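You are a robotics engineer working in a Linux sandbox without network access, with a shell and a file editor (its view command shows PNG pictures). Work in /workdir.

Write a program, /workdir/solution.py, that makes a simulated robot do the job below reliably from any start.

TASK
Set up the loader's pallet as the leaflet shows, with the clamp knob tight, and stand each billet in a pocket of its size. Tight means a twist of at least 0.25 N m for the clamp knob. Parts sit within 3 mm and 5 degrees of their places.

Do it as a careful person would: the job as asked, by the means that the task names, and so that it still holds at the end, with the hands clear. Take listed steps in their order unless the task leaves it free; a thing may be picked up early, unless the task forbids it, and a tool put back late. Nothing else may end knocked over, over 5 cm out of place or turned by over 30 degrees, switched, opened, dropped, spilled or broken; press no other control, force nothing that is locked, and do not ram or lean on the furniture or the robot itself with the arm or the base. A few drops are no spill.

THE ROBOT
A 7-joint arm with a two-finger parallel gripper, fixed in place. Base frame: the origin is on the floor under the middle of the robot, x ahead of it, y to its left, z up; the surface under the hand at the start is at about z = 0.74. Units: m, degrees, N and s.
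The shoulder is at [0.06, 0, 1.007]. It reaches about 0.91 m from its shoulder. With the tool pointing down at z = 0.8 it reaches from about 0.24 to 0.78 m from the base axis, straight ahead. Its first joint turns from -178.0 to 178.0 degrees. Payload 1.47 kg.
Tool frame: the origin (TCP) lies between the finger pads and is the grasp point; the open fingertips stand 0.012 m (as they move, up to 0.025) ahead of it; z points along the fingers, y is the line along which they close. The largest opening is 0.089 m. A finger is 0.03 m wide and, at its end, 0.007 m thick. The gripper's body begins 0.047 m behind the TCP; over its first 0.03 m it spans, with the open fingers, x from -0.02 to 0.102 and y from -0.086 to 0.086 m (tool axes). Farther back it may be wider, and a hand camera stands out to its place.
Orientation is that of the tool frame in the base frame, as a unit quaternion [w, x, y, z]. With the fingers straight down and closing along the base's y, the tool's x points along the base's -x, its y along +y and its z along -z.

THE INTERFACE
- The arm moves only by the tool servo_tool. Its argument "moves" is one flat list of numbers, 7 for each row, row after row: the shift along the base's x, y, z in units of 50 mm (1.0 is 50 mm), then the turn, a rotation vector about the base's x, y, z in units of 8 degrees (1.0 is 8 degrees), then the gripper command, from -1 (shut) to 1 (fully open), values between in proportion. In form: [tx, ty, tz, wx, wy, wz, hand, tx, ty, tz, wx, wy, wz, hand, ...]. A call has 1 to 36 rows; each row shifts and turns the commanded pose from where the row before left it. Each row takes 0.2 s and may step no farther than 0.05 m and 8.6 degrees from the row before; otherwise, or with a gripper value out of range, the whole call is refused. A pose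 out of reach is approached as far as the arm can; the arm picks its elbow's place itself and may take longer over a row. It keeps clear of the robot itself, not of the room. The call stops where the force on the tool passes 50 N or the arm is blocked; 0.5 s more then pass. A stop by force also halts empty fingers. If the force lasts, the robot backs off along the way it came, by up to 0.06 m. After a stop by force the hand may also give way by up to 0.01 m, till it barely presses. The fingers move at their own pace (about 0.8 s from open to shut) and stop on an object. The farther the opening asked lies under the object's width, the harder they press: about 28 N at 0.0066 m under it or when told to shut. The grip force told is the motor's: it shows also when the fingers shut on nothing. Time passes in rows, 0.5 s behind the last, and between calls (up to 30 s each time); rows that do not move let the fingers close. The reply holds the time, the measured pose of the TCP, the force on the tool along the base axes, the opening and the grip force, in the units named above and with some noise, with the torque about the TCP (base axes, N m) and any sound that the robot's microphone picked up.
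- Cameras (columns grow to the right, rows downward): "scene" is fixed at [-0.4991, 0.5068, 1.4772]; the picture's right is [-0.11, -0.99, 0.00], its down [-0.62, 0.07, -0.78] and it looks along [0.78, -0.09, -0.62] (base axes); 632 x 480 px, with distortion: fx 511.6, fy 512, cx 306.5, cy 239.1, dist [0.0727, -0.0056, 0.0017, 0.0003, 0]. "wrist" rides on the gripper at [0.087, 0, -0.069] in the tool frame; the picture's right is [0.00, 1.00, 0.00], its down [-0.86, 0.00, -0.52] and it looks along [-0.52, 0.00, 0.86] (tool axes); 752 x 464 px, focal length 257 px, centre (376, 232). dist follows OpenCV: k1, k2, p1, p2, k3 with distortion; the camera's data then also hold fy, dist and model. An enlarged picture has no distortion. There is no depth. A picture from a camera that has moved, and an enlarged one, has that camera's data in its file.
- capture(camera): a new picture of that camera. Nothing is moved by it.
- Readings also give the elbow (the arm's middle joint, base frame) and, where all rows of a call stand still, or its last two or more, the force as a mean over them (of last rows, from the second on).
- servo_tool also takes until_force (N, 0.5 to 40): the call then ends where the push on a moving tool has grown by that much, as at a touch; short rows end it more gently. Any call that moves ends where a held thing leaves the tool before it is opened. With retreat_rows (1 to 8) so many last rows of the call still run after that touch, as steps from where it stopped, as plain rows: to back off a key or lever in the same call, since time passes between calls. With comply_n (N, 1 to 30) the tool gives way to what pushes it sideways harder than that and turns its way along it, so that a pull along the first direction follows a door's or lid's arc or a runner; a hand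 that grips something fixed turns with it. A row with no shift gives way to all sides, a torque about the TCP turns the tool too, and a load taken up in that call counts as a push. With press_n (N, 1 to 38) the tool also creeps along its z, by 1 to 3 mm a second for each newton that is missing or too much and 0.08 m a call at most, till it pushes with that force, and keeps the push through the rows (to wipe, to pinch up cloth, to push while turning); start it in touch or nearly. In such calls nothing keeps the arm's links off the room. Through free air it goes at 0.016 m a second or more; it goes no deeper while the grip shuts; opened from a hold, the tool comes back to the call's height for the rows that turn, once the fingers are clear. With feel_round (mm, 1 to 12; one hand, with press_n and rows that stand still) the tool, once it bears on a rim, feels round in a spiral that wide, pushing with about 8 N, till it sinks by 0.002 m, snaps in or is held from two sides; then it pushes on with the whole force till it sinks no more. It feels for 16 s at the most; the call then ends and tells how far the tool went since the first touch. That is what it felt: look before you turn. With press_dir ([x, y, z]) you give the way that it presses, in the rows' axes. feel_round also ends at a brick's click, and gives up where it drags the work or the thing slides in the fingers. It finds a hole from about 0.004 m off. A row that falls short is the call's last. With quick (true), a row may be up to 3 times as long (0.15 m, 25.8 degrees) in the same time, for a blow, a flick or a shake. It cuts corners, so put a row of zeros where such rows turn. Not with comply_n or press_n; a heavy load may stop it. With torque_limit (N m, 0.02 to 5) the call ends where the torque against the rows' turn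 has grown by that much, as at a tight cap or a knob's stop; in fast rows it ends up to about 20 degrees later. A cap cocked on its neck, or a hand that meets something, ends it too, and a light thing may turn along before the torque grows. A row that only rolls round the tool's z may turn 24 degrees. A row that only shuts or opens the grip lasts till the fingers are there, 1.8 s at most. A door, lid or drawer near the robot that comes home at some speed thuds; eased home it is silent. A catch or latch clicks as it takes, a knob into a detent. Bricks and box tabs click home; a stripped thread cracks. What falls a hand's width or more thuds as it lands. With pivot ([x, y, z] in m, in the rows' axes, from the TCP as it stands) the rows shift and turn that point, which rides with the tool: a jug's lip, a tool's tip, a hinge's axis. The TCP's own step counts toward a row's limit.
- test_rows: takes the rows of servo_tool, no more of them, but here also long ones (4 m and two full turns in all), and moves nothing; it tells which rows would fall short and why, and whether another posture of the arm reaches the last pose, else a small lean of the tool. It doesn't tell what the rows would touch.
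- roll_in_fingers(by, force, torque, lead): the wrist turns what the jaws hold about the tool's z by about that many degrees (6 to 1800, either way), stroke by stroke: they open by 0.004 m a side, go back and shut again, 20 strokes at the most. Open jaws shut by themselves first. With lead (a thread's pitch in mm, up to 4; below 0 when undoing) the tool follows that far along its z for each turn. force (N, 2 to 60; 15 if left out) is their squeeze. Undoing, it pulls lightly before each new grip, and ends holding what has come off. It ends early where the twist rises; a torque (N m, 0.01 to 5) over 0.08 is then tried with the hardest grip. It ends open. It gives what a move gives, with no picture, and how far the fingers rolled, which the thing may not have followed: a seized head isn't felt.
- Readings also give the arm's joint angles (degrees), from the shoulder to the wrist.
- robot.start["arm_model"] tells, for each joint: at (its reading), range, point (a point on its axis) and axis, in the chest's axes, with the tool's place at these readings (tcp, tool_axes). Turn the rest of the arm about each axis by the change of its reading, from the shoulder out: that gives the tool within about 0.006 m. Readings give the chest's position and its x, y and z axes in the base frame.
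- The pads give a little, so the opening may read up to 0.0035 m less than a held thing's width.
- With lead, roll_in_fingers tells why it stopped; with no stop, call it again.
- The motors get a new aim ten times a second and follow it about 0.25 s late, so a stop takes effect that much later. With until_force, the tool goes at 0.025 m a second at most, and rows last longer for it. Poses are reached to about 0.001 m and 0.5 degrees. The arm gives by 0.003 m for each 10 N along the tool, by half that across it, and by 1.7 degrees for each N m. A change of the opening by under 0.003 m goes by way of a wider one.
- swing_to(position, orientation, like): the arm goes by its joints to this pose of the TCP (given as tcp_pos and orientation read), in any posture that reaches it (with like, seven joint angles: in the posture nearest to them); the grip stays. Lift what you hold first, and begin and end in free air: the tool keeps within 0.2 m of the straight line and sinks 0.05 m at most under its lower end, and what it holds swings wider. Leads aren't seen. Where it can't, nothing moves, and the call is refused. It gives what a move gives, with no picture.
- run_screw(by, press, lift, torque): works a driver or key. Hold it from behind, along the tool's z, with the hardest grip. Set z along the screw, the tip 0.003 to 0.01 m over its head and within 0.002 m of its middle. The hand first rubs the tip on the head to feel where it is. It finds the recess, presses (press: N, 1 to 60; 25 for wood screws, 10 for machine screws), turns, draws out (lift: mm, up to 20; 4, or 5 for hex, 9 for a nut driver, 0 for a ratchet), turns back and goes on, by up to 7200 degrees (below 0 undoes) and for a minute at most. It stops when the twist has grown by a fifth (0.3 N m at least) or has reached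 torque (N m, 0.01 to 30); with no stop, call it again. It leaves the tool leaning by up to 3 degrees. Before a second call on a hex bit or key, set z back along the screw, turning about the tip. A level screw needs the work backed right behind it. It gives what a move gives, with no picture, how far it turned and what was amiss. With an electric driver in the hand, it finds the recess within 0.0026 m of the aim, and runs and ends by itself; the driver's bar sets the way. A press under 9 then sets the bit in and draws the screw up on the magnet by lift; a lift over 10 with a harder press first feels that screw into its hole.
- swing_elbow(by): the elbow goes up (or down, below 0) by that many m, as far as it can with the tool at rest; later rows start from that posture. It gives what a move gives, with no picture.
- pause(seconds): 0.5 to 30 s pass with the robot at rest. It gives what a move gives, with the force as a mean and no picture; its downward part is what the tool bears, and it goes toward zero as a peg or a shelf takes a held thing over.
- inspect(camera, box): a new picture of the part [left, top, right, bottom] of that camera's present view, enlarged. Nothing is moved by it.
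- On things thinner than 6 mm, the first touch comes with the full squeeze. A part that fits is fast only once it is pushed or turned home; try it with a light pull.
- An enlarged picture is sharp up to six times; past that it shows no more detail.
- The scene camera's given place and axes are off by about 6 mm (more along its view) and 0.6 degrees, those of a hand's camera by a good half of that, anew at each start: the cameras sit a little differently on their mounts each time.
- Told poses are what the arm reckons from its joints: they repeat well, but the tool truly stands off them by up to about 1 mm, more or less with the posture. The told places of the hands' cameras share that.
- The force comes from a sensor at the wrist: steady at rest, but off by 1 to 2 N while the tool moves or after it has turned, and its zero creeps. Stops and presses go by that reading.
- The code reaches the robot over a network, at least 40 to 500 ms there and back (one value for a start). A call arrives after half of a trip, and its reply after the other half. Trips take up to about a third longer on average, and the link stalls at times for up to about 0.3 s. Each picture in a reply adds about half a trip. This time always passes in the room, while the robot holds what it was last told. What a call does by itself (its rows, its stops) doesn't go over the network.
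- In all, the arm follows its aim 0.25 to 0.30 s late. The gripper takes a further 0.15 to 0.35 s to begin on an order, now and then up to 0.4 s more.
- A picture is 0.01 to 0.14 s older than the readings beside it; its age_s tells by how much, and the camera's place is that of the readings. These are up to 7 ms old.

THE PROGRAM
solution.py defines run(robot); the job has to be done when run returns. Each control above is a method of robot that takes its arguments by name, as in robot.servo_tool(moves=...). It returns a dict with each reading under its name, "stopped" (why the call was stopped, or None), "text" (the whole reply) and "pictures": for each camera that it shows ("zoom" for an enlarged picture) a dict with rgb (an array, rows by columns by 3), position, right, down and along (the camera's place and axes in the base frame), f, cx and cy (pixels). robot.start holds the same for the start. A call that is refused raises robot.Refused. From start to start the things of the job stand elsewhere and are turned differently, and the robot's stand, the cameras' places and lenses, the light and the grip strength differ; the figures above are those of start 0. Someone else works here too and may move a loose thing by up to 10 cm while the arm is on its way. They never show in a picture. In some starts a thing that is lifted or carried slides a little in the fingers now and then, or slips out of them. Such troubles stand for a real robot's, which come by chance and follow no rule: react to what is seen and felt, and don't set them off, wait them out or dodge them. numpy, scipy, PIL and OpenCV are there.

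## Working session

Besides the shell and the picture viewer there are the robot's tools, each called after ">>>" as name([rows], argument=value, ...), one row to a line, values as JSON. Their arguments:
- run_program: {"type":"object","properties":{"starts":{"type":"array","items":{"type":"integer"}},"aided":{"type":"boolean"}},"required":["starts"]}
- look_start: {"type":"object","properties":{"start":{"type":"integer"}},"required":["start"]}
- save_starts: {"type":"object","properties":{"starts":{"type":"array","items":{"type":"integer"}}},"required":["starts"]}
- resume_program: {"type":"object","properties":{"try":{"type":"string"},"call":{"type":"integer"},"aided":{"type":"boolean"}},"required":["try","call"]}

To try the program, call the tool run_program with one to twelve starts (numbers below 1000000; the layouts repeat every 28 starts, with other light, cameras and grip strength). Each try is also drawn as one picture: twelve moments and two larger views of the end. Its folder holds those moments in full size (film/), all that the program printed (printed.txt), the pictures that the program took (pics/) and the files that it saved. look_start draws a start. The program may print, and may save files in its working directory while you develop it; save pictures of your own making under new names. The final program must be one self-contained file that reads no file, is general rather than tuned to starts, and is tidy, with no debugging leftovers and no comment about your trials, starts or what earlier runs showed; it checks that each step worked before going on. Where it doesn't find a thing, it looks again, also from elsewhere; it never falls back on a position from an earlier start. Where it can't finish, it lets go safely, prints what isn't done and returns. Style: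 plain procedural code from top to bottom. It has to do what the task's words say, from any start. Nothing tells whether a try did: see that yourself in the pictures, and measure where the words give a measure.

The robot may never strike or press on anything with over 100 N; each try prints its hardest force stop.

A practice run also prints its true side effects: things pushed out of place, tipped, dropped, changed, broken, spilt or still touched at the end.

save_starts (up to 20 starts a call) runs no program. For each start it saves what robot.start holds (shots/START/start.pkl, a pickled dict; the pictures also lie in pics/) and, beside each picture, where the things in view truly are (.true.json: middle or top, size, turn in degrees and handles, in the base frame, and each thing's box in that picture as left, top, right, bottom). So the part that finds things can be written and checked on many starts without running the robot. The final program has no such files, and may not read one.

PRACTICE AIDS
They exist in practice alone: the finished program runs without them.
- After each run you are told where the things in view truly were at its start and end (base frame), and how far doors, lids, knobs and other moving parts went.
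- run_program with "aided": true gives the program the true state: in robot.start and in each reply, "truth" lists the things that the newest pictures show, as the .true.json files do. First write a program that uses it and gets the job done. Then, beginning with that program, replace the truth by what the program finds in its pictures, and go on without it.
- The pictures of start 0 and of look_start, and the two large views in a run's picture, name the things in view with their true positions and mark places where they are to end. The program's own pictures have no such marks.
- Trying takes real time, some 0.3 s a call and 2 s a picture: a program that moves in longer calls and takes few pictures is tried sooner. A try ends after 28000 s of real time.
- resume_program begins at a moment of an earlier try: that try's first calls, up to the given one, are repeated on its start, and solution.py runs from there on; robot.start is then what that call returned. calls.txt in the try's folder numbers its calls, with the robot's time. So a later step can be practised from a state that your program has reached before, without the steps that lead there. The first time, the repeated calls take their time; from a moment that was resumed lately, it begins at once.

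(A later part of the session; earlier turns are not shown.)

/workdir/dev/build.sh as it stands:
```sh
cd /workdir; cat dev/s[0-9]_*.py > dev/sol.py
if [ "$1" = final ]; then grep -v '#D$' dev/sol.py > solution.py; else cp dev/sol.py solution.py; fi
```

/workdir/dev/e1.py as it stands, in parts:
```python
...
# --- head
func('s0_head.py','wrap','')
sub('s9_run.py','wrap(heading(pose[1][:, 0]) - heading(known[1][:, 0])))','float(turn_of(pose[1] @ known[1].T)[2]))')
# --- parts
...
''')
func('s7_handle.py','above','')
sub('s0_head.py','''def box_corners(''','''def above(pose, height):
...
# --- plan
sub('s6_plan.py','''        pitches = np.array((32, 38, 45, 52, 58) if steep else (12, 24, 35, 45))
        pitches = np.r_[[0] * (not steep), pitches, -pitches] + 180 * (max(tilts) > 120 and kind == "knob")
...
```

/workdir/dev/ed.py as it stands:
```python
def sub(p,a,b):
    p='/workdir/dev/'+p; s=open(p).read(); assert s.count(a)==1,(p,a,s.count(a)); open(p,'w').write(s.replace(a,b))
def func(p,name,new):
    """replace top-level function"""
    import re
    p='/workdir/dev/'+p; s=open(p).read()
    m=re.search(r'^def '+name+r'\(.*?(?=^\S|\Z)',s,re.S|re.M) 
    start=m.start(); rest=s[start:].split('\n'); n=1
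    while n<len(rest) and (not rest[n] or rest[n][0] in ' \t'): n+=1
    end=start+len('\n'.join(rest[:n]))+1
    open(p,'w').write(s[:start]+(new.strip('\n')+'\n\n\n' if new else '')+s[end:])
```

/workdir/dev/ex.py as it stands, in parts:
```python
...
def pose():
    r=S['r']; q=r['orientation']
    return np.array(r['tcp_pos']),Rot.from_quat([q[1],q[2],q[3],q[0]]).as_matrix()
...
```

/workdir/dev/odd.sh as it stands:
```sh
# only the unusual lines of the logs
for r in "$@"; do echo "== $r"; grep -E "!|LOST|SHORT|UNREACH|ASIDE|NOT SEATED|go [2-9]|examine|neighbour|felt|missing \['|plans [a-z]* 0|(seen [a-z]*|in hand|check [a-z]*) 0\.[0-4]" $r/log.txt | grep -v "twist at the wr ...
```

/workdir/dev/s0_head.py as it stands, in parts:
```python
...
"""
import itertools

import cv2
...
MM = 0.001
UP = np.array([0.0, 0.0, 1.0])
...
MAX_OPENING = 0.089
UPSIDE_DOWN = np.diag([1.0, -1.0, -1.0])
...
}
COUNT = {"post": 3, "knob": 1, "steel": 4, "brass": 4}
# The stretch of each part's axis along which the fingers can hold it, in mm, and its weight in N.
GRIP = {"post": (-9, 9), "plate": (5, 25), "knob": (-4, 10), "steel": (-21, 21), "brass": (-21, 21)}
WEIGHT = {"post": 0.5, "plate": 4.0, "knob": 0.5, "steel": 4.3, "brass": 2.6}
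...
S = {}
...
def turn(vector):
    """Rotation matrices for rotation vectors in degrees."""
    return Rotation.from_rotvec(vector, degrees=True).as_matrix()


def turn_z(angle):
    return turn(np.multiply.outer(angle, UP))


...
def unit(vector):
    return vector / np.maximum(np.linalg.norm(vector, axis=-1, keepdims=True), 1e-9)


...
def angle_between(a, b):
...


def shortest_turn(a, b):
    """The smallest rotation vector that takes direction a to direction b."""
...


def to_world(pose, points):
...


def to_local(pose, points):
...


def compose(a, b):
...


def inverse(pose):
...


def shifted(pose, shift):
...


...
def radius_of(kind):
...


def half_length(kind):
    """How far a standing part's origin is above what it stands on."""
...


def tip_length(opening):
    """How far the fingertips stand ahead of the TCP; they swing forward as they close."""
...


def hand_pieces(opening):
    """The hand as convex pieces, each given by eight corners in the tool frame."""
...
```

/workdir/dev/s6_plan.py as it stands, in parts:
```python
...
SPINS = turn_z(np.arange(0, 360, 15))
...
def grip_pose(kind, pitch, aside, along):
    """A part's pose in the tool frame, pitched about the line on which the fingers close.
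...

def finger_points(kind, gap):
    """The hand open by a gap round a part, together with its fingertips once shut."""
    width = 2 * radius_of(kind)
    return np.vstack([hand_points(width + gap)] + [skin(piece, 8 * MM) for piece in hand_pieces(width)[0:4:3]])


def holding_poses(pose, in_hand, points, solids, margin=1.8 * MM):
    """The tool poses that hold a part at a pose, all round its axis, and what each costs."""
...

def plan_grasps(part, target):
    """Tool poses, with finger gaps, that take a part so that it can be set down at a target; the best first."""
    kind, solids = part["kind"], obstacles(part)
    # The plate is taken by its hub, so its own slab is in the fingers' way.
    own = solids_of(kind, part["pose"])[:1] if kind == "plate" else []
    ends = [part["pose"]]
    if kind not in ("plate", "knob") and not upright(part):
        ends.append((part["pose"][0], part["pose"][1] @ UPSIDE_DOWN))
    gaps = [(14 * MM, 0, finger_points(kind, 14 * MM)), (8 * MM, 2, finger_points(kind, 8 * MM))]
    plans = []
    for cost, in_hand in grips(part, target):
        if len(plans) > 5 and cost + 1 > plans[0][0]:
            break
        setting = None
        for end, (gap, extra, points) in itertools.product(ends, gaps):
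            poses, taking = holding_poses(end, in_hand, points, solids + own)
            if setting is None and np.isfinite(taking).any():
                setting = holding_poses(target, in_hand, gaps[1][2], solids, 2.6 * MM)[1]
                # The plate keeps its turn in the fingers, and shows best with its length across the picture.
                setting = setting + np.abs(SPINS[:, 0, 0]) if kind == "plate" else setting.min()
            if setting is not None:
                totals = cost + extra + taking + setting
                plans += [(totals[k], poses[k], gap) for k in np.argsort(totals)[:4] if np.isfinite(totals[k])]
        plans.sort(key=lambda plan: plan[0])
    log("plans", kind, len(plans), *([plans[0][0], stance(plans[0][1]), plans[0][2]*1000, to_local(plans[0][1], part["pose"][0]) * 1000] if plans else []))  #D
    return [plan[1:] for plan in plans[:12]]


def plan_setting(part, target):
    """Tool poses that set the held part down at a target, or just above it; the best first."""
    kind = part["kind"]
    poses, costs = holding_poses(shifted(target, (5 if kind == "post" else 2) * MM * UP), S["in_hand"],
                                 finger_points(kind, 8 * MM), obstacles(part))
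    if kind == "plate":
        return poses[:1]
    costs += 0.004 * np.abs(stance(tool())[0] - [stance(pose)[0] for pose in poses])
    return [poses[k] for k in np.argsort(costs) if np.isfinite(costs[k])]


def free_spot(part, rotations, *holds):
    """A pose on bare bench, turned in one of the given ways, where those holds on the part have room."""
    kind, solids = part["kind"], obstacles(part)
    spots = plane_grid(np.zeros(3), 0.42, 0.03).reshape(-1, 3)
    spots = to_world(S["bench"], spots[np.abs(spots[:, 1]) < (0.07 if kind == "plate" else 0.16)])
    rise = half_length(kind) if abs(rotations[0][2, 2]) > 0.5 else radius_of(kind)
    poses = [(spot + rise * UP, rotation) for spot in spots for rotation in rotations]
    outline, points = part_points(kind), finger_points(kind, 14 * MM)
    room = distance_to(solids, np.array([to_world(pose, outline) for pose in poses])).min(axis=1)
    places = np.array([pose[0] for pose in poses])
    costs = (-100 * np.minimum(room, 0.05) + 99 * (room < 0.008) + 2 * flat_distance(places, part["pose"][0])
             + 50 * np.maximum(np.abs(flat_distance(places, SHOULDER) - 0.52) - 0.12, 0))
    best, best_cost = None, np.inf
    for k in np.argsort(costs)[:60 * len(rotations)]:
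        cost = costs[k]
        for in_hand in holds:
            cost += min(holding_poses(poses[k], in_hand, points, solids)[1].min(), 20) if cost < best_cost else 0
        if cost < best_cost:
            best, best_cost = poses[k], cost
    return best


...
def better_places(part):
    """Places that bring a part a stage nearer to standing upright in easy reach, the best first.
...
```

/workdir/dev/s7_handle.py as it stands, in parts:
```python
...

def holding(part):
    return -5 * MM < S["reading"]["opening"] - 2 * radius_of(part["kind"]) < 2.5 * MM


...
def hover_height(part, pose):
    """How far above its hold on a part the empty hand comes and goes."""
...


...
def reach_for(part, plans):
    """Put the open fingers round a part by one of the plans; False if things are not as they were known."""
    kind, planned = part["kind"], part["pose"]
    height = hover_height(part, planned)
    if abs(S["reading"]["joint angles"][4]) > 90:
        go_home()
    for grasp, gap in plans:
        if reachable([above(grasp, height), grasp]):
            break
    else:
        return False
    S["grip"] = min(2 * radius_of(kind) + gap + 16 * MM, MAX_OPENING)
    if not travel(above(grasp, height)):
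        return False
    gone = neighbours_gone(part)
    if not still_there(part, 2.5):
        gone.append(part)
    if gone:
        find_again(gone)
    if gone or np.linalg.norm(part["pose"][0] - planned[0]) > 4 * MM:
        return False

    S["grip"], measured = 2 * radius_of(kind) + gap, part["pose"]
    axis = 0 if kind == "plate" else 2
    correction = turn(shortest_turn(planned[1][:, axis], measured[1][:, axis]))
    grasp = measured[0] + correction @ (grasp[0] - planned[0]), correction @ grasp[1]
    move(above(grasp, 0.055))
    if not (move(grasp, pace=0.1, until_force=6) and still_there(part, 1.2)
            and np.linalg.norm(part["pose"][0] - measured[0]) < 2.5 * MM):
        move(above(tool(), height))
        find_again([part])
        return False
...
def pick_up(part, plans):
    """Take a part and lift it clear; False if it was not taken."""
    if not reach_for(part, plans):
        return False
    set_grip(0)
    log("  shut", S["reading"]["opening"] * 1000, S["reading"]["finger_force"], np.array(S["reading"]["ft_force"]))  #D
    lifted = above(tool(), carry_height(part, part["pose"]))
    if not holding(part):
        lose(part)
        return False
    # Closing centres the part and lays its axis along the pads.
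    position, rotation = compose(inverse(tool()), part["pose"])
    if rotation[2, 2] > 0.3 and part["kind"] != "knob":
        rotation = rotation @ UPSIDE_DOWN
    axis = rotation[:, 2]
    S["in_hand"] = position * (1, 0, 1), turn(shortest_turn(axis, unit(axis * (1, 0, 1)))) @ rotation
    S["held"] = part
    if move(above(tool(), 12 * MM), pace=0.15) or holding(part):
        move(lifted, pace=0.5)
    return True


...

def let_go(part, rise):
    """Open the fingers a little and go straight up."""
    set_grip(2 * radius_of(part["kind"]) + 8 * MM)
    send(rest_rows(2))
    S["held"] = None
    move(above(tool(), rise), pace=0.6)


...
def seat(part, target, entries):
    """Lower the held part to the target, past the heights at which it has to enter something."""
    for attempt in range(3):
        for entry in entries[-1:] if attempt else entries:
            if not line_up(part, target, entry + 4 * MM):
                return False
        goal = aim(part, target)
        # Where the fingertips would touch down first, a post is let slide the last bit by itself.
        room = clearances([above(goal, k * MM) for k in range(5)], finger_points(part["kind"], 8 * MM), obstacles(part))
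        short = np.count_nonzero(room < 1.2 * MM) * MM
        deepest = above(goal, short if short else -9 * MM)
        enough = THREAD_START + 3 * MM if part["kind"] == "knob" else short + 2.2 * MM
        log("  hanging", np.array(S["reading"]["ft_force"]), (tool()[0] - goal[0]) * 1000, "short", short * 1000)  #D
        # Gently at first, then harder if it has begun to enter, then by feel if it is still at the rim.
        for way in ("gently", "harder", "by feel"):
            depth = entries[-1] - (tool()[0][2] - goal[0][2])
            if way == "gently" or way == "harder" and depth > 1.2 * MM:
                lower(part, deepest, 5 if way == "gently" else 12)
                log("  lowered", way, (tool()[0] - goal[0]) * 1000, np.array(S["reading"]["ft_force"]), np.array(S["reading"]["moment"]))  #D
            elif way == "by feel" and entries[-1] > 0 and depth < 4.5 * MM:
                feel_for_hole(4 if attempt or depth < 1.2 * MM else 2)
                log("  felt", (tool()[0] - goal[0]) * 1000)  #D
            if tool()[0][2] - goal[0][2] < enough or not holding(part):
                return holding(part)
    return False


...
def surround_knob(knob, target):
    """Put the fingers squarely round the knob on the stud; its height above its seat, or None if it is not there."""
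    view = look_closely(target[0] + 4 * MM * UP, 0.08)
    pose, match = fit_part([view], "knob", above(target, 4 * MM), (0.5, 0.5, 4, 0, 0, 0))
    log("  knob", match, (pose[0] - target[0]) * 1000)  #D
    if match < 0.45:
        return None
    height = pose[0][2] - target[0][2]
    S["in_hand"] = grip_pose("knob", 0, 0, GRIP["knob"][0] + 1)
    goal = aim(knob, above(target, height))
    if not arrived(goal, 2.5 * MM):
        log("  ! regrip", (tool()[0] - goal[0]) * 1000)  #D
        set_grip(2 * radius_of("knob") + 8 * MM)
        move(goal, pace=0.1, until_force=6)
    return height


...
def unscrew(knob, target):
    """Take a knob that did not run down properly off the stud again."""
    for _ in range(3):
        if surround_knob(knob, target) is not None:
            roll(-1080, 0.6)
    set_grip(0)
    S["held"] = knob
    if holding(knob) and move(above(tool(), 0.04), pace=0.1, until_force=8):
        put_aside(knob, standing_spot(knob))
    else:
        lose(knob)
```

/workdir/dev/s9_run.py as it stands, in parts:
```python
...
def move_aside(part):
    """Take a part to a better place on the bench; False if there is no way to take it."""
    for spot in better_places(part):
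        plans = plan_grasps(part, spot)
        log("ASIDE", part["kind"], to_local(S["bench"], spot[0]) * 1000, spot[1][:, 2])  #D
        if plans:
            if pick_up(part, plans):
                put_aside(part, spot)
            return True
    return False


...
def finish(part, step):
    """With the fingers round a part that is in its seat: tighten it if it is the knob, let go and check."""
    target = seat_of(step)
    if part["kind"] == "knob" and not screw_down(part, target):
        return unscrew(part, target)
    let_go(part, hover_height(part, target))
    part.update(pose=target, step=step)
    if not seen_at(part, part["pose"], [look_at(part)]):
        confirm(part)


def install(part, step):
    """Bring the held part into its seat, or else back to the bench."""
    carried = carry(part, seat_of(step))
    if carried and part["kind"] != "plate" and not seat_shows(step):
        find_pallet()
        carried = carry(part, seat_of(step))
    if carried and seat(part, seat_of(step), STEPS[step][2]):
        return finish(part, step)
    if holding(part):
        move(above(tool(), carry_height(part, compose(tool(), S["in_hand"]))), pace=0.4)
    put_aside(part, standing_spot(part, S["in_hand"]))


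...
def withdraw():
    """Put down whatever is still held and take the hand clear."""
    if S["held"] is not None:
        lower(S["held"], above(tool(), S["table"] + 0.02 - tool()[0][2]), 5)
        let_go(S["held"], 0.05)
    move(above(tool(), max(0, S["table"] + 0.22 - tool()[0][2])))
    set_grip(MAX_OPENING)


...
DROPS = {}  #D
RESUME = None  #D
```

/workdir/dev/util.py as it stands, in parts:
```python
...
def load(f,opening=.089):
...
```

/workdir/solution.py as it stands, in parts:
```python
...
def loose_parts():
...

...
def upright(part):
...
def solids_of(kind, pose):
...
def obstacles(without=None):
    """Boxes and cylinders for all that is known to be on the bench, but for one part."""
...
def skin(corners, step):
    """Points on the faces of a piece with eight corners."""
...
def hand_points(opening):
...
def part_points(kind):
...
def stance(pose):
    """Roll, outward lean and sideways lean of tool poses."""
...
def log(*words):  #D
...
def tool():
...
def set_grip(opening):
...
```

```bash
cd /workdir; mkdir -p dev/bak029; cp dev/s?_*.py dev/bak029/; sh dev/odd.sh runs/029_start51 runs/029_start74 | cut -c1-220 | head -120; nproc
```

```text
== runs/029_start51
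[36 70]   ! servo_tool ['stopped in row 8: the held thing left the tool; the commanded pose is now the measured one']
[37 70]   MOVE SHORT [-128.7  -144.11   -0.3 ] [ 0.22  0.47 -8.18] [5.5  0.06 0.01] 0.63 [18.5, 18.8, -2.9, 113.4, 1.8, 48.1, -7.2] stopped in row 8: the held thing left the tool; the commanded pose i
[37 70] LOST post 0.00 [0.56 0.14 0.85]
[51 89] examine [  12. -348.   14.] [] ['post']
[55 100] examine [ -20. -276.   14.] [('post', 0.12, 1.0)] ['post']
[59 113] examine [  36. -200.   14.] [('post', 0.53, 0.0), ('post', 0.18, 0.0), ('post', 0.16, 1.0), ('post', 0.16, 0.0)] []
[82 153]   felt [-0.08 -0.07 -0.47]
[111 192] STEP 0 post go 2 [8.6, 29.6, -8.8, 94.6, 4.7, 56.6, -2.0]
[111 192] plans post 0
[111 192] ASIDE post [-210. -150.   18.] [0. 0. 1.]
[111 192] plans post 0
[111 192] ASIDE post [-210. -150.    9.] [0. 1. 0.]
[111 192] ASIDE steel [-210.  -150.    22.5] [0. 0. 1.]
[114 198]   neighbour post 0.24 1.00 -2.61
[134 229] STEP 0 post go 3 [29.4, 30.9, 8.6, 93.2, -5.0, 55.5, -5.4]
[134 229] ASIDE post [330. -90.  18.] [0. 0. 1.]
[165 278] STEP 0 post go 4 [11.9, 24.4, -5.9, 87.9, 5.1, 53.1, 41.1]
[177 296] LOST post 0.00 [ 0.6  -0.18  0.84]
[191 315] examine [ 684. -152.   14.] [('post', 0.17, 0.0), ('post', 0.15, 0.0), ('post', 0.14, 0.0), ('post', 0.13, 0.0)] ['post']
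[195 328] examine [ 336. -248.   14.] [('post', 0.11, 0.0), ('post', 0.11, 0.0), ('post', 0.1, 0.0), ('post', 0.08, 1.0)] ['post']
[199 340] examine [ 416. -112.   14.] [('post', 0.1, 1.0)] ['post']
[199 340] parts plate0.84 brass0.83 brass0.80 steel0.80 brass0.80 steel0.80 steel0.75 brass0.75 steel0.75 knob0.68 missing ['post']
[221 384] examine [276. -40.  14.] [('post', 0.56, 0.0), ('post', 0.18, 1.0), ('post', 0.17, 0.0), ('post', 0.14, 0.0), ('post', 0.66, 0.0)] []
[229 403] STEP 0 post go 5 [11.6, 24.7, -5.5, 87.4, 5.0, 53.4, 41.1]
[229 403] ASIDE post [330. -90.  18.] [0. 0. 1.]
== runs/029_start74
[27 64] examine [-132. -140.   14.] [('post', 0.51, 0.0), ('post', 0.23, 0.0), ('post', 0.19, 0.0), ('post', 0.18, 1.0)] []
[51 128]   felt [ 0.13 -0.14 -0.25]
[81 176] plans post 0
[81 176] ASIDE post [-210. -150.   18.] [0. 0. 1.]
[81 176] ASIDE post [-210. -150.    9.] [ 0.87 -0.5   0.  ]
[104 218] STEP 2 post go 2 [63.1, 15.8, 6.1, 114.2, -0.3, 64.8, 99.5]
[104 218] ASIDE post [-210. -150.   18.] [0. 0. 1.]
[127 258] STEP 2 post go 3 [49.3, 35.0, 25.0, 89.9, -6.7, 89.0, 15.9]
[151 315]   felt [-0.07  0.54 -0.86]
[298 749]   seen steel 0.01 [-0.43  0.8   0.  ]
[304 760] examine [327.61 127.87  22.5 ] [('steel', 0.1, 1.0)] ['steel']
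[311 772] STEP 8 steel go 2 [17.2, 28.3, 3.9, 88.1, -3.0, 37.7, 2.2]
[395 928]   ! servo_tool ['heard: thud', 'stopped in row 8: the held thing left the tool; the commanded pose is now the measured one', 'heard: thud']
[396 928]   MOVE SHORT [ 320.78 -324.76   45.9 ] [  0.43  -0.02 -53.46] [ 4.53 -0.11 -0.01] 0.46 [10.6, 34.1, -1.3, 79.9, 1.2, 65.9, 2.7] stopped in row 8: the held thing left the tool; the commanded 
[396 928] LOST brass 0.00 [0.68 0.11 0.91]
[410 951] examine [640. -20.  14.] [('brass', 0.16, 0.0), ('brass', 0.14, 0.0), ('brass', 0.13, 0.0), ('brass', 0.12, 0.0)] ['brass']
[414 963] examine [ 700. -108.   14.] [('brass', 0.19, 0.0), ('brass', 0.17, 0.0), ('brass', 0.14, 0.0), ('brass', 0.13, 0.0)] ['brass']
[418 975] examine [440.  16.  14.] [('brass', 0.72, 0.0), ('brass', 0.25, 0.0), ('brass', 0.15, 0.0), ('brass', 0.13, 1.0)] []
[442 1022] STEP 11 brass go 2 [60.7, 5.1, -28.5, 145.5, -6.4, -5.1, 9.5]
[442 1022] ASIDE brass [ 270.  -150.    22.5] [0. 0. 1.]
[464 1063] STEP 11 brass go 3 [-14.3, 46.4, 38.5, 76.9, -22.7, 97.2, 11.4]
2
```

```bash
cd /workdir; sed -n 60,70p runs/029_start69/calls.txt | cut -c1-260; echo; sed -n 172,181p runs/029_start51/calls.txt | cut -c1-260; grep -n "^\[1[67][0-9] " runs/029_start51/log.txt | cut -c1-200; grep -c LOST runs/029_*/log.txt runs/020_*/log.txt; grep -h -B3 "LOST" runs/0[12]*/log.txt | grep -c "left the tool"; grep -h LOST runs/0[12]*/log.txt | wc -l
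```

```text
60 118.2 s inspect
61 119.8 s servo_tool
62 121.2 s servo_tool
63 122.7 s servo_tool
64 124.3 s servo_tool
65 126.2 s servo_tool
66 128.2 s servo_tool
67 129.7 s servo_tool
68 131.6 s servo_tool
69 133.3 s servo_tool
70 135.7 s servo_tool

172 288.4 s inspect
173 289.7 s servo_tool
174 290.9 s servo_tool
175 292.4 s servo_tool
176 293.7 s servo_tool
177 295.5 s servo_tool
178 297.1 s servo_tool
179 298.3 s servo_tool
180 300.0 s servo_tool
181 301.8 s servo_tool
63:[165 278]   pallet 0.80 [0.6  0.52 0.64] [0.01 0.03] -0.04
64:[165 278] STEP 0 post go 4 [11.9, 24.4, -5.9, 87.9, 5.1, 53.1, 41.1]
65:[165 278] plans post 8 3.19 [ 3.32 -0.    0.  ] 14.00 [ 0.  0. 19.]
66:[169 282]   seen post 0.86 [-0.68  0.56  0.  ]
67:[172 288]   seen post 0.82 [-0.38  0.27  0.  ]
68:[175 292]   shut 17.60 28.10 [-0.3 -0.3 -0.1]
69:[177 296] LOST post 0.00 [ 0.6  -0.18  0.84]
runs/029_start51/log.txt:3
runs/029_start52/log.txt:0
runs/029_start53/log.txt:0
runs/029_start54/log.txt:0
runs/029_start55/log.txt:2
runs/029_start56/log.txt:0
runs/029_start65/log.txt:0
runs/029_start66/log.txt:2
runs/029_start69/log.txt:1
runs/029_start74/log.txt:1
runs/020_start29/log.txt:0
runs/020_start30/log.txt:1
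runs/020_start40/log.txt:2
runs/020_start43/log.txt:0
runs/020_start44/log.txt:0
runs/020_start45/log.txt:3
runs/020_start47/log.txt:0
runs/020_start48/log.txt:1
runs/020_start49/log.txt:2
runs/020_start50/log.txt:0
40
70
```

```bash
cd /workdir; cat > dev/e40.py <<'EOF'
from ed import *
func('s6_plan.py','grips','''
def narrow_grips(kind):
    """Holds on a lying part that has no room for a finger at its side: by its ends, or by a post's pin."""
    depth, length = min(radius_of(kind) - 4 * MM, 0.02), 2 * half_length(kind)
    holds = [(length, aside, [90, 0, 0]) for aside in (0, 6, 10, 13, -6, -10, -13)]
    if kind == "post":
        holds += [(PIN_WIDTH, aside, [0, pitch, 0]) for aside in (26.5, -26.5) for pitch in (90, -90)]
    return [(10 + 0.1 * abs(aside), width, (np.array([aside * MM, 0, tip_length(width) - depth]), turn(vector)))
            for width, aside, vector in holds]


def grips(part, target):
    """Holds that could take a part to a target, the cheapest first: cost, width and pose in the fingers."""
    kind, options = part["kind"], []
    (low, high), width = GRIP[kind], 2 * radius_of(kind)
    tilts = [angle_between(pose[1][:, 2], UP) for pose in (part["pose"], target)]
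    if min(tilts) > 60 and max(tilts) < 120:
        options = narrow_grips(kind)
        poses = [shifted(grip_pose(kind, pitch, aside, 0), -min(radius_of(kind) - rise * MM, 0.02) * UP)
                 for pitch in (90, -90) for aside in range(-16, 17, 4) for rise in (2.8, 4.5, 6)]
    else:
        steep = max(tilts) - min(tilts) > 60
        pitches = np.array((32, 38, 45, 52, 58, -32, -38, -45, -52, -58) if steep
                           else (0, 12, 24, 35, 45, -12, -24, -35, -45))
        if kind == "knob" and max(tilts) > 120:
            pitches += 180
        asides = np.arange(-12, 13, 1.5 if steep else 3)
        alongs = np.arange(low + 1, high, 1 if high < 12 and steep else 2)
        poses = [grip_pose(kind, *values) for values in itertools.product(pitches, asides, alongs)]
    line = np.arange(low + 0.25, high, 0.5)
    for position, rotation in poses:
        x, _, z = (position / MM + np.outer(line, rotation[:, 2])).T
        touching = (np.abs(x) < 14.5) & (np.abs(z + 18.5 - tip_length(width) / MM) < 18)
        if touching.sum() >= 11:
            cost = 60 / min(touching.sum(), 30) + 0.15 * abs(x[touching].mean())
            cost += 0.05 * np.degrees(np.arcsin(abs(rotation[0, 2])))
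            if max(tilts) > 60:
                cost += 0.1 * WEIGHT[kind] * abs(line[touching].mean())
            options.append((cost, width, (position, rotation)))
    return sorted(options, key=lambda option: option[0])
''')
func('s6_plan.py','finger_points','''
@functools.lru_cache
def finger_points(width, gap):
    """The hand open by a gap round a part of that width, together with its fingertips once shut."""
    return np.vstack([hand_points(width + gap)] + [skin(piece, 8 * MM) for piece in hand_pieces(width)[0:4:3]])
''')
func('s6_plan.py','plan_grasps','''
def plan_grasps(part, target):
    """Ways to take a part so that it can be set down at a target, the best first.

    Each is a tool pose, the width held, the fingers' gap and the part's pose, end for end if need be.
    """
    kind, solids = part["kind"], obstacles(part)
    # The plate is taken by its hub, so its own slab is in the fingers' way.
    own = solids_of(kind, part["pose"])[:1] if kind == "plate" else []
    ends = [part["pose"]]
    if kind not in ("plate", "knob") and not upright(part):
        ends.append((part["pose"][0], part["pose"][1] @ UPSIDE_DOWN))
    plans = []
    for cost, width, in_hand in grips(part, target):
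        if len(plans) > 5 and cost + 1 > plans[0][0]:
            break
        setting = None
        for end, (gap, extra) in itertools.product(ends, ((14 * MM, 0), (8 * MM, 2))):
            poses, taking = holding_poses(end, in_hand, finger_points(width, gap), solids + own)
            if setting is None and np.isfinite(taking).any():
                setting = holding_poses(target, in_hand, finger_points(width, 8 * MM), solids, 2.6 * MM)[1]
                # The plate keeps its turn in the fingers, and shows best with its length across the picture.
                setting = setting + np.abs(SPINS[:, 0, 0]) if kind == "plate" else setting.min()
            if setting is not None:
                totals = cost + extra + taking + setting
                plans += [(totals[k], poses[k], width, gap, end)
                          for k in np.argsort(totals)[:4] if np.isfinite(totals[k])]
        plans.sort(key=lambda plan: plan[0])
    log("plans", kind, len(plans), *([plans[0][0], stance(plans[0][1]), plans[0][2]*1000, plans[0][3]*1000, to_local(plans[0][1], part["pose"][0]) * 1000] if plans else []))  #D
    return [plan[1:] for plan in plans[:12]]
''')
sub('s6_plan.py','''finger_points(kind, 8 * MM), obstacles(part))''','''finger_points(S["width"], 8 * MM), obstacles(part))''')
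sub('s6_plan.py','''part_points(kind), finger_points(kind, 14 * MM)''','''part_points(kind), finger_points(2 * radius_of(kind), 14 * MM)''')
sub('s0_head.py','import itertools\n','import functools\nimport itertools\n')
sub('s0_head.py','''COUNT = {''','''PIN_WIDTH = 10 * MM
COUNT = {''')
sub('s7_handle.py','''def holding(part):
    return -5 * MM < S["reading"]["opening"] - 2 * radius_of(part["kind"]) < 2.5 * MM''','''def holding():
    return -5 * MM < S["reading"]["opening"] - S["width"] < 2.5 * MM''')
sub('s7_handle.py','''    kind, planned = part["kind"], part["pose"]
    height = hover_height(part, planned)
''','''    height = hover_height(part, part["pose"])
''')
sub('s7_handle.py','''    for grasp, gap in plans:''','''    for grasp, width, gap, planned in plans:''')
sub('s7_handle.py','''    S["grip"] = min(2 * radius_of(kind) + gap + 16 * MM, MAX_OPENING)''','''    part["pose"], S["width"], S["grip"] = planned, width, min(width + gap + 16 * MM, MAX_OPENING)''')
sub('s7_handle.py','''S["grip"], measured = 2 * radius_of(kind) + gap, part["pose"]
    axis = 0 if kind == "plate" else 2''','''S["grip"], measured = width + gap, part["pose"]
    axis = 0 if part["kind"] == "plate" else 2''')
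sub('s7_handle.py','''    # Closing centres the part and lays its axis along the pads.
    position, rotation = compose(inverse(tool()), part["pose"])
    if rotation[2, 2] > 0.3 and part["kind"] != "knob":
        rotation = rotation @ UPSIDE_DOWN
    axis = rotation[:, 2]
    S["in_hand"] = position * (1, 0, 1), turn(shortest_turn(axis, unit(axis * (1, 0, 1)))) @ rotation
''','''    # Closing centres the part and lays its axis along the pads, or square to them.
    position, rotation = compose(inverse(tool()), part["pose"])
    axis = rotation[:, 2]
    squared = unit(axis * ((0, 1, 0) if abs(axis[1]) > 0.7 else (1, 0, 1)))
    S["in_hand"] = position * (1, 0, 1), turn(shortest_turn(axis, squared)) @ rotation
''')
sub('s7_handle.py','''def let_go(part, rise):
    """Open the fingers a little and go straight up."""
    set_grip(2 * radius_of(part["kind"]) + 8 * MM)''','''def let_go(rise):
    """Open the fingers a little and go straight up."""
    set_grip(S["width"] + 8 * MM)''')
sub('s7_handle.py','''finger_points(part["kind"], 8 * MM), obstacles(part))''','''finger_points(S["width"], 8 * MM), obstacles(part))''')
sub('s7_handle.py','''set_grip(2 * radius_of("knob") + 8 * MM)''','''set_grip(S["width"] + 8 * MM)''')
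import re
for f in ('s7_handle.py','s9_run.py'):
    s=open(f).read()
    s=s.replace('holding(part)','holding()').replace('holding(knob)','holding()').replace('let_go(part, ','let_go(').replace('let_go(S["held"], ','let_go(')
    open(f,'w').write(s)
EOF
cd dev && python e40.py && cd .. && sh dev/build.sh && grep -n "holding(\|let_go(" solution.py | head -40
cat > dev/t12.py <<'EOF'
from util import *
import sys,os
os.chdir('/tmp')
S.update(pickle.load(open('/workdir/runs/029_start69/state185.pkl','rb'))); S['reading']={'t':0}
k=[p for p in loose_parts() if p['kind']=='post'][0]
print(to_local(S['bench'],k['pose'][0])*1000,k['pose'][1][:,2]@S['bench'][1])
for spot in better_places(k):
    t=time.time(); plans=plan_grasps(k,spot); print(len(plans),time.time()-t,[(stance(p[0]),p[1],p[2],to_local(p[0],k['pose'][0])*1000) for p in plans[:3]])
S['parts']=[p for p in S['parts'] if 'step' in p or p is k]
for kind in ('post','brass','steel'):
  k['kind']=kind
  print(kind)
  for gap in (0,1,2,3,5,8,12):
    row=''
    for ang in (0,5,10,15,20,25,30,40,50,60,75,90):
        R=S['bench'][1]@turn_z(ang)@turn([0,90,0])
        pts=(part_points(kind)@R.T)@S['bench'][1]
        k['pose']=to_world(S['bench'],np.array([0.09,-0.078-pts[:,1].max()-gap*MM,radius_of(kind)])),R
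        spot=(to_world(S['bench'],np.array([0.3,-0.1,radius_of(kind)])),R)
        plans=plan_grasps(k,spot)
        row+=' %3s'%('%d'%round(plans[0][1]*1000) if plans else '-')
    print('%3d'%gap,row,flush=True)
EOF
cd dev && timeout 560 python t12.py
```

```text
1421:def holding():
1486:    if not holding():
1495:    if move(above(tool(), 12 * MM), pace=0.15) or holding():
1502:def let_go(rise):
1560:    if holding():
1562:    if not (holding() and measure_in_hand(part)):
1568:    return holding()
1593:            if tool()[0][2] - goal[0][2] < enough or not holding():
1594:                return holding()
1600:    if not holding():
1606:            return travel(above(goal, height), pace=0.5) and holding()
1614:    let_go(0.06)
1622:        if holding() and measure_in_hand(part):
1626:    let_go(hover_height(part, spot))
1690:    if holding() and move(above(tool(), 0.04), pace=0.1, until_force=8):
1804:    let_go(hover_height(part, target))
1818:    if holding():
1889:        let_go(0.05)
[147.35 -94.24   9.  ] [-1.   -0.08  0.  ]
0 0.8004062175750732 []
10 0.13375329971313477 [(array([ -0.44, -15.  ,   0.11]), 0.036000000000000004, 0.014, array([10.  , -0.  , 19.26])), (array([-0.44,  0.  ,  0.  ]), 0.036000000000000004, 0.014, array([10.  , -0.  , 19.26])), (array([ -0.43, -30.  ,   0.23]), 0.036000000000000004, 0.014, array([10.  ,  0.  , 19.26]))]
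post
  0    -   -  36  36   -  10  10  10  10  18  18  18
  1    -   -  36  36   -  10  10  10  18  18  18  18
  2    -   -  36  36  36  10  10  10  18  18  18  18
  3    -   -  36  36  36  10  10  10  18  18  18  18
  5    -   -  36  36  36  10  10  10  18  18  18  18
  8    -  10  36  36  36  10  10  18  18  18  18  18
 12   10  10  36  36  36  36  18  18  18  18  18  18
brass
  0    -   -  45  45  45  45  45  30  30  30  30  30
  1    -   -  45  45  45  45  45  30  30  30  30  30
  2    -   -  45  45  45  45  45  30  30  30  30  30
  3    -   -  45  45  45  45  45  30  30  30  30  30
  5    -   -  45  45  45  45  45  30  30  30  30  30
  8    -   -  45  45  45  45  30  30  30  30  30  30
 12    -  30  45  45  45  30  30  30  30  30  30  30
steel
  0    -   -  45  45  45  45  45  45  40  40  40  40
  1    -   -  45  45  45  45  45  45  40  40  40  40
  2    -   -  45  45  45  45  45  45  40  40  40  40
  3    -   -  45  45  45  45  45  45  40  40  40  40
  5    -   -  45  45  45  45  45  45  40  40  40  40
  8    -   -  45  45  45  45  45  40  40  40  40  40
 12    -  40  45  45  45  45  40  40  40  40  40  40
```

```bash
cd /workdir; cat > dev/e41.py <<'EOF'
from ed import *
func('s6_plan.py','narrow_grips','''
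def narrow_grips(kind):
    """Holds on a lying part that has no room for a finger at its side: by its ends, or by a post's pin."""
    depth, length = min(radius_of(kind) - 4 * MM, 0.02), 2 * half_length(kind)
    holds = [(length, aside, (90, 0, 0)) for aside in (0, 6, 10, 13, -6, -10, -13)]
    if kind == "post":
        holds += [(PIN_WIDTH, aside, (0, 90, 0)) for aside in (26.5, -26.5)]
    return [(10 + 0.1 * abs(aside), width, (np.array([aside * MM, 0, tip_length(width) - depth]), turn(vector) @ end))
            for width, aside, vector in holds for end in (np.eye(3), UPSIDE_DOWN)]
''')
EOF
cd dev && python e41.py && cd .. && sh dev/build.sh && cd dev && timeout 560 python t12.py
```

```text
[147.35 -94.24   9.  ] [-1.   -0.08  0.  ]
0 0.8179934024810791 []
12 0.15479183197021484 [(array([ -0.44, -15.  ,   0.11]), 0.036000000000000004, 0.014, array([10.  , -0.  , 19.26])), (array([-0.44,  0.  ,  0.  ]), 0.036000000000000004, 0.014, array([10.  , -0.  , 19.26])), (array([ -0.43, -30.  ,   0.23]), 0.036000000000000004, 0.014, array([10.  ,  0.  , 19.26]))]
post
  0   36  36  36  36   -  10  10  10  10  18  18  18
  1   36  36  36  36   -  10  10  10  18  18  18  18
  2   36  36  36  36  36  10  10  10  18  18  18  18
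  3   36  36  36  36  36  10  10  10  18  18  18  18
  5   36  36  36  36  36  36  10  10  18  18  18  18
  8   36  36  36  36  36  36  10  18  18  18  18  18
 12   36  36  36  36  36  36  18  18  18  18  18  18
brass
  0   45  45  45  45  45  45  45  30  30  30  30  30
  1   45  45  45  45  45  45  45  30  30  30  30  30
  2   45  45  45  45  45  45  45  30  30  30  30  30
  3   45  45  45  45  45  45  45  30  30  30  30  30
  5   45  45  45  45  45  45  45  30  30  30  30  30
  8   45  45  45  45  45  45  30  30  30  30  30  30
 12   45  45  45  45  45  30  30  30  30  30  30  30
steel
  0   45  45  45  45  45  45  45  45  40  40  40  40
  1   45  45  45  45  45  45  45  45  40  40  40  40
  2   45  45  45  45  45  45  45  45  40  40  40  40
  3   45  45  45  45  45  45  45  45  40  40  40  40
  5   45  45  45  45  45  45  45  45  40  40  40  40
  8   45  45  45  45  45  45  45  40  40  40  40  40
 12   45  45  45  45  45  45  40  40  40  40  40  40
```

```bash
cd /workdir; sed -i 's|^RESUME = None|RESUME = "/workdir/runs/029_start69/state185.pkl"|' dev/s9_run.py; sh dev/build.sh; tail -2 solution.py
```

```text
DROPS = {}  #D
RESUME = "/workdir/runs/029_start69/state185.pkl"  #D
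```

>>> resume_program(try="029_start69", call=185)

```text
start 69: the program ran to its end; ended at 734 s after 198 calls; force stops 0; side effects: none; picture: runs/030_start69/film.png
truly, at the start (base frame, m): support post middle [0.137, 0.495, 0.758], turned -171.0 degrees; support post middle [0.119, 0.571, 0.749], turned 42.0 degrees; support post middle [0.318, 0.428, 0.758], turned -23.0 degrees; grid plate middle [0.08, 0.795, 0.752], turned -167.0 degrees; steel billet middle [0.573, 0.464, 0.762], turned 155.0 degrees; steel billet middle [0.501, 0.306, 0.762], turned 11.0 degrees; steel billet middle [0.216, 0.405, 0.762], turned -32.0 degrees; steel billet middle [0.562, 0.373, 0.762], turned -94.0 degrees; brass billet middle [0.493, 0.401, 0.762], turned 172.0 degrees; brass billet middle [0.698, 0.297, 0.762], turned -147.0 degrees; brass billet middle [0.298, 0.353, 0.762], turned 17.0 degrees; brass billet middle [0.433, 0.257, 0.762], turned -146.0 degrees; clamp knob middle [0.422, 0.33, 0.751], turned 108.0 degrees
truly, at the end (base frame, m): support post middle [0.252, 0.661, 0.765], turned -171.0 degrees; support post middle [0.416, 0.432, 0.765], turned 38.0 degrees; support post middle [0.387, 0.391, 0.749], turned -130.0 degrees; grid plate middle [0.08, 0.795, 0.752], turned -167.0 degrees; steel billet middle [0.573, 0.464, 0.762], turned 155.0 degrees; steel billet middle [0.501, 0.306, 0.762], turned 11.0 degrees; steel billet middle [0.216, 0.405, 0.762], turned -32.0 degrees; steel billet middle [0.562, 0.373, 0.762], turned -94.0 degrees; brass billet middle [0.493, 0.401, 0.762], turned 172.0 degrees; brass billet middle [0.698, 0.297, 0.762], turned -147.0 degrees; brass billet middle [0.298, 0.353, 0.762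], turned 17.0 degrees; brass billet middle [0.433, 0.257, 0.762], turned -146.0 degrees; clamp knob middle [0.498, 0.201, 0.751], turned 96.0 degrees; pallet base middle [0.35, 0.562, 0.777], turned -45.0 degrees; leaflet middle [0.607, 0.687, 0.873], turned -46.0 degrees
[1, 3, 4, 5, 6, 7, 8, 9, 10, 11, 12]
```

```bash
cd /workdir; cut -c1-230 runs/030_start69/log.txt | head -70; ls runs/030_start69/pics | head -40
```

```text
[185 367] STEP 1 post go 1 [67.4, 25.4, -19.3, 102.3, 9.7, 54.7, -1.2]
[185 367] plans post 0
[185 367] ASIDE post [ 180. -150.   18.] [0. 0. 1.]
[185 367] plans post 14 11.39 [ -0.44 -15.     0.11] 36.00 14.00 [10.   -0.   19.26]
[185 367] ASIDE post [ 180. -150.    9.] [0.5  0.87 0.  ]
[189 371]   seen post 0.75 [-0.05 -0.04  0.  ]
[192 379]   seen post 0.46 [-0.14  0.07  0.  ]
[198 390] examine [147.34 -94.3    9.  ] [('post', 0.71, 0.0), ('post', 0.22, 0.0), ('post', 0.14, 1.0), ('post', 0.12, 1.0)] []
[199 392] STEP 1 post go 2 [62.1, 18.3, -11.6, 113.9, 4.6, 48.2, -41.8]
[199 392] plans post 0
[199 392] ASIDE post [ 180. -150.   18.] [0. 0. 1.]
[199 392] plans post 14 11.39 [ -0.49 -15.     0.13] 36.00 14.00 [10.   -0.   19.26]
[199 392] ASIDE post [ 180. -150.    9.] [0.5  0.87 0.  ]
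[203 398]   seen post 0.76 [ 0.1  -0.08  0.  ]
[206 405]   seen post 0.50 [0.06 0.06 0.  ]
[212 415] examine [147.36 -94.12   9.  ] [('post', 0.69, 0.0), ('post', 0.23, 0.0), ('post', 0.16, 1.0), ('post', 0.14, 1.0)] []
[213 418] STEP 1 post go 3 [62.7, 18.5, -12.3, 113.8, 5.0, 48.2, -42.3]
[213 418] plans post 0
[213 418] ASIDE post [ 180. -150.   18.] [0. 0. 1.]
[213 418] plans post 14 11.39 [ -0.39 -15.     0.1 ] 36.00 14.00 [10.   -0.   19.26]
[213 418] ASIDE post [ 180. -150.    9.] [0.5  0.87 0.  ]
[217 423]   seen post 0.74 [-0.04  0.07  0.  ]
[220 431]   seen post 0.47 [-0.16 -0.39  0.  ]
[226 441] examine [147.24 -94.14   9.  ] [('post', 0.71, 0.0), ('post', 0.21, 0.0), ('post', 0.19, 0.0), ('post', 0.16, 1.0)] []
[229 448]   HOME [62.0, -21.2, 0.4, 128.3, 0.3, 52.8, -0.5]
[235 458]   pallet 0.79 [0.59 0.66 0.6 ] [-0.07 -0.64] -0.05
[235 458] STEP 1 post go 4 [61.4, 20.6, -6.1, 93.2, 5.0, 51.5, 40.7]
[235 458] plans post 0
[235 458] ASIDE post [ 180. -150.   18.] [0. 0. 1.]
[235 458] plans post 14 11.39 [ -0.2  -15.     0.05] 36.00 14.00 [10.    0.   19.26]
[235 458] ASIDE post [ 180. -150.    9.] [0.5  0.87 0.  ]
[239 465]   seen post 0.75 [0.22 0.38 0.  ]
[242 471]   seen post 0.49 [-0.47 -0.46  0.  ]
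[248 482] examine [147.37 -93.86   9.  ] [('post', 0.7, 0.0), ('post', 0.2, 0.0), ('post', 0.17, 0.0), ('post', 0.14, 1.0)] []
[251 488]   HOME [59.2, -20.9, 2.9, 127.9, 1.5, 53.2, -1.1]
[257 499]   pallet 0.78 [0.61 0.62 0.59] [0.   0.19] -0.07
[257 499] STEP 1 post go 5 [59.3, 20.4, -3.5, 93.3, 3.7, 51.5, 41.6]
[257 499] plans post 0
[257 499] ASIDE post [ 180. -150.   18.] [0. 0. 1.]
[257 499] plans post 14 11.39 [ -0.16 -15.     0.04] 36.00 14.00 [10.    0.   19.26]
[257 499] ASIDE post [ 180. -150.    9.] [0.5  0.87 0.  ]
[261 505]   seen post 0.75 [0.01 0.12 0.  ]
[264 512]   seen post 0.42 [-0.26 -0.74  0.  ]
[270 523] examine [147.33 -94.13   9.  ] [('post', 0.68, 0.0), ('post', 0.22, 0.0), ('post', 0.19, 0.0), ('post', 0.14, 1.0)] []
[273 529]   HOME [60.8, -20.9, 1.5, 127.9, 0.5, 53.1, -0.3]
[279 540]   pallet 0.79 [0.6  0.62 0.6 ] [-0.04 -0.16] 0.07
[279 540] STEP 1 post go 6 [60.7, 20.5, -5.2, 93.3, 4.6, 51.4, 41.1]
[279 540] plans post 0
[279 540] ASIDE post [ 180. -150.   18.] [0. 0. 1.]
[279 540] plans post 14 11.39 [ -0.53 -15.     0.14] 36.00 14.00 [10.    0.   19.26]
[279 540] ASIDE post [ 180. -150.    9.] [0.5  0.87 0.  ]
[283 547]   seen post 0.76 [-0.08  0.35  0.  ]
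[286 553]   seen post 0.47 [ 0.1  -0.27  0.  ]
[292 564] examine [147.16 -94.04   9.  ] [('post', 0.67, 0.0), ('post', 0.19, 0.0), ('post', 0.15, 0.0), ('post', 0.14, 1.0)] []
[295 570]   HOME [60.8, -21.1, 1.5, 128.2, 0.7, 52.9, -0.7]
[301 581]   pallet 0.79 [0.61 0.62 0.6 ] [-0.08  0.2 ] -0.03
[301 581] STEP 1 post go 7 [60.4, 20.5, -4.8, 93.2, 4.4, 51.7, 41.1]
[301 581] plans post 0
[301 581] ASIDE post [ 180. -150.   18.] [0. 0. 1.]
[301 581] plans post 14 11.39 [ -0.3  -15.     0.08] 36.00 14.00 [10.    0.   19.26]
[301 581] ASIDE post [ 180. -150.    9.] [0.5  0.87 0.  ]
[305 587]   seen post 0.75 [-0.22  0.1   0.  ]
[308 595]   seen post 0.47 [ 0.09 -0.61  0.  ]
[314 606] examine [147.2 -94.3   9. ] [('post', 0.7, 0.0), ('post', 0.19, 0.0), ('post', 0.16, 0.0), ('post', 0.15, 1.0)] []
[317 612]   HOME [59.0, -21.1, 3.3, 128.0, 1.2, 53.0, -1.1]
[323 622]   pallet 0.79 [0.62 0.64 0.61] [ 0.11 -0.05] 0.01
[323 622] STEP 1 post go 8 [59.2, 20.5, -3.4, 93.1, 3.4, 51.6, 42.0]
[323 622] plans post 0
[323 622] ASIDE post [ 180. -150.   18.] [0. 0. 1.]
[323 622] plans post 14 11.39 [ -0.22 -15.     0.06] 36.00 14.00 [10.   -0.   19.26]
221_zoom.json
221_zoom.png
224_wrist.json
224_wrist.png
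225_zoom.json
225_zoom.png
229_zoom.json
229_zoom.png
233_zoom.json
233_zoom.png
235_zoom.json
235_zoom.png
240_wrist.json
240_wrist.png
241_zoom.json
241_zoom.png
244_zoom.json
244_zoom.png
248_zoom.json
248_zoom.png
250_zoom.json
250_zoom.png
255_wrist.json
255_wrist.png
256_zoom.json
256_zoom.png
259_zoom.json
259_zoom.png
263_zoom.json
263_zoom.png
266_zoom.json
266_zoom.png
271_wrist.json
271_wrist.png
273_wrist.json
273_wrist.png
275_wrist.json
275_wrist.png
279_wrist.json
279_wrist.png
```

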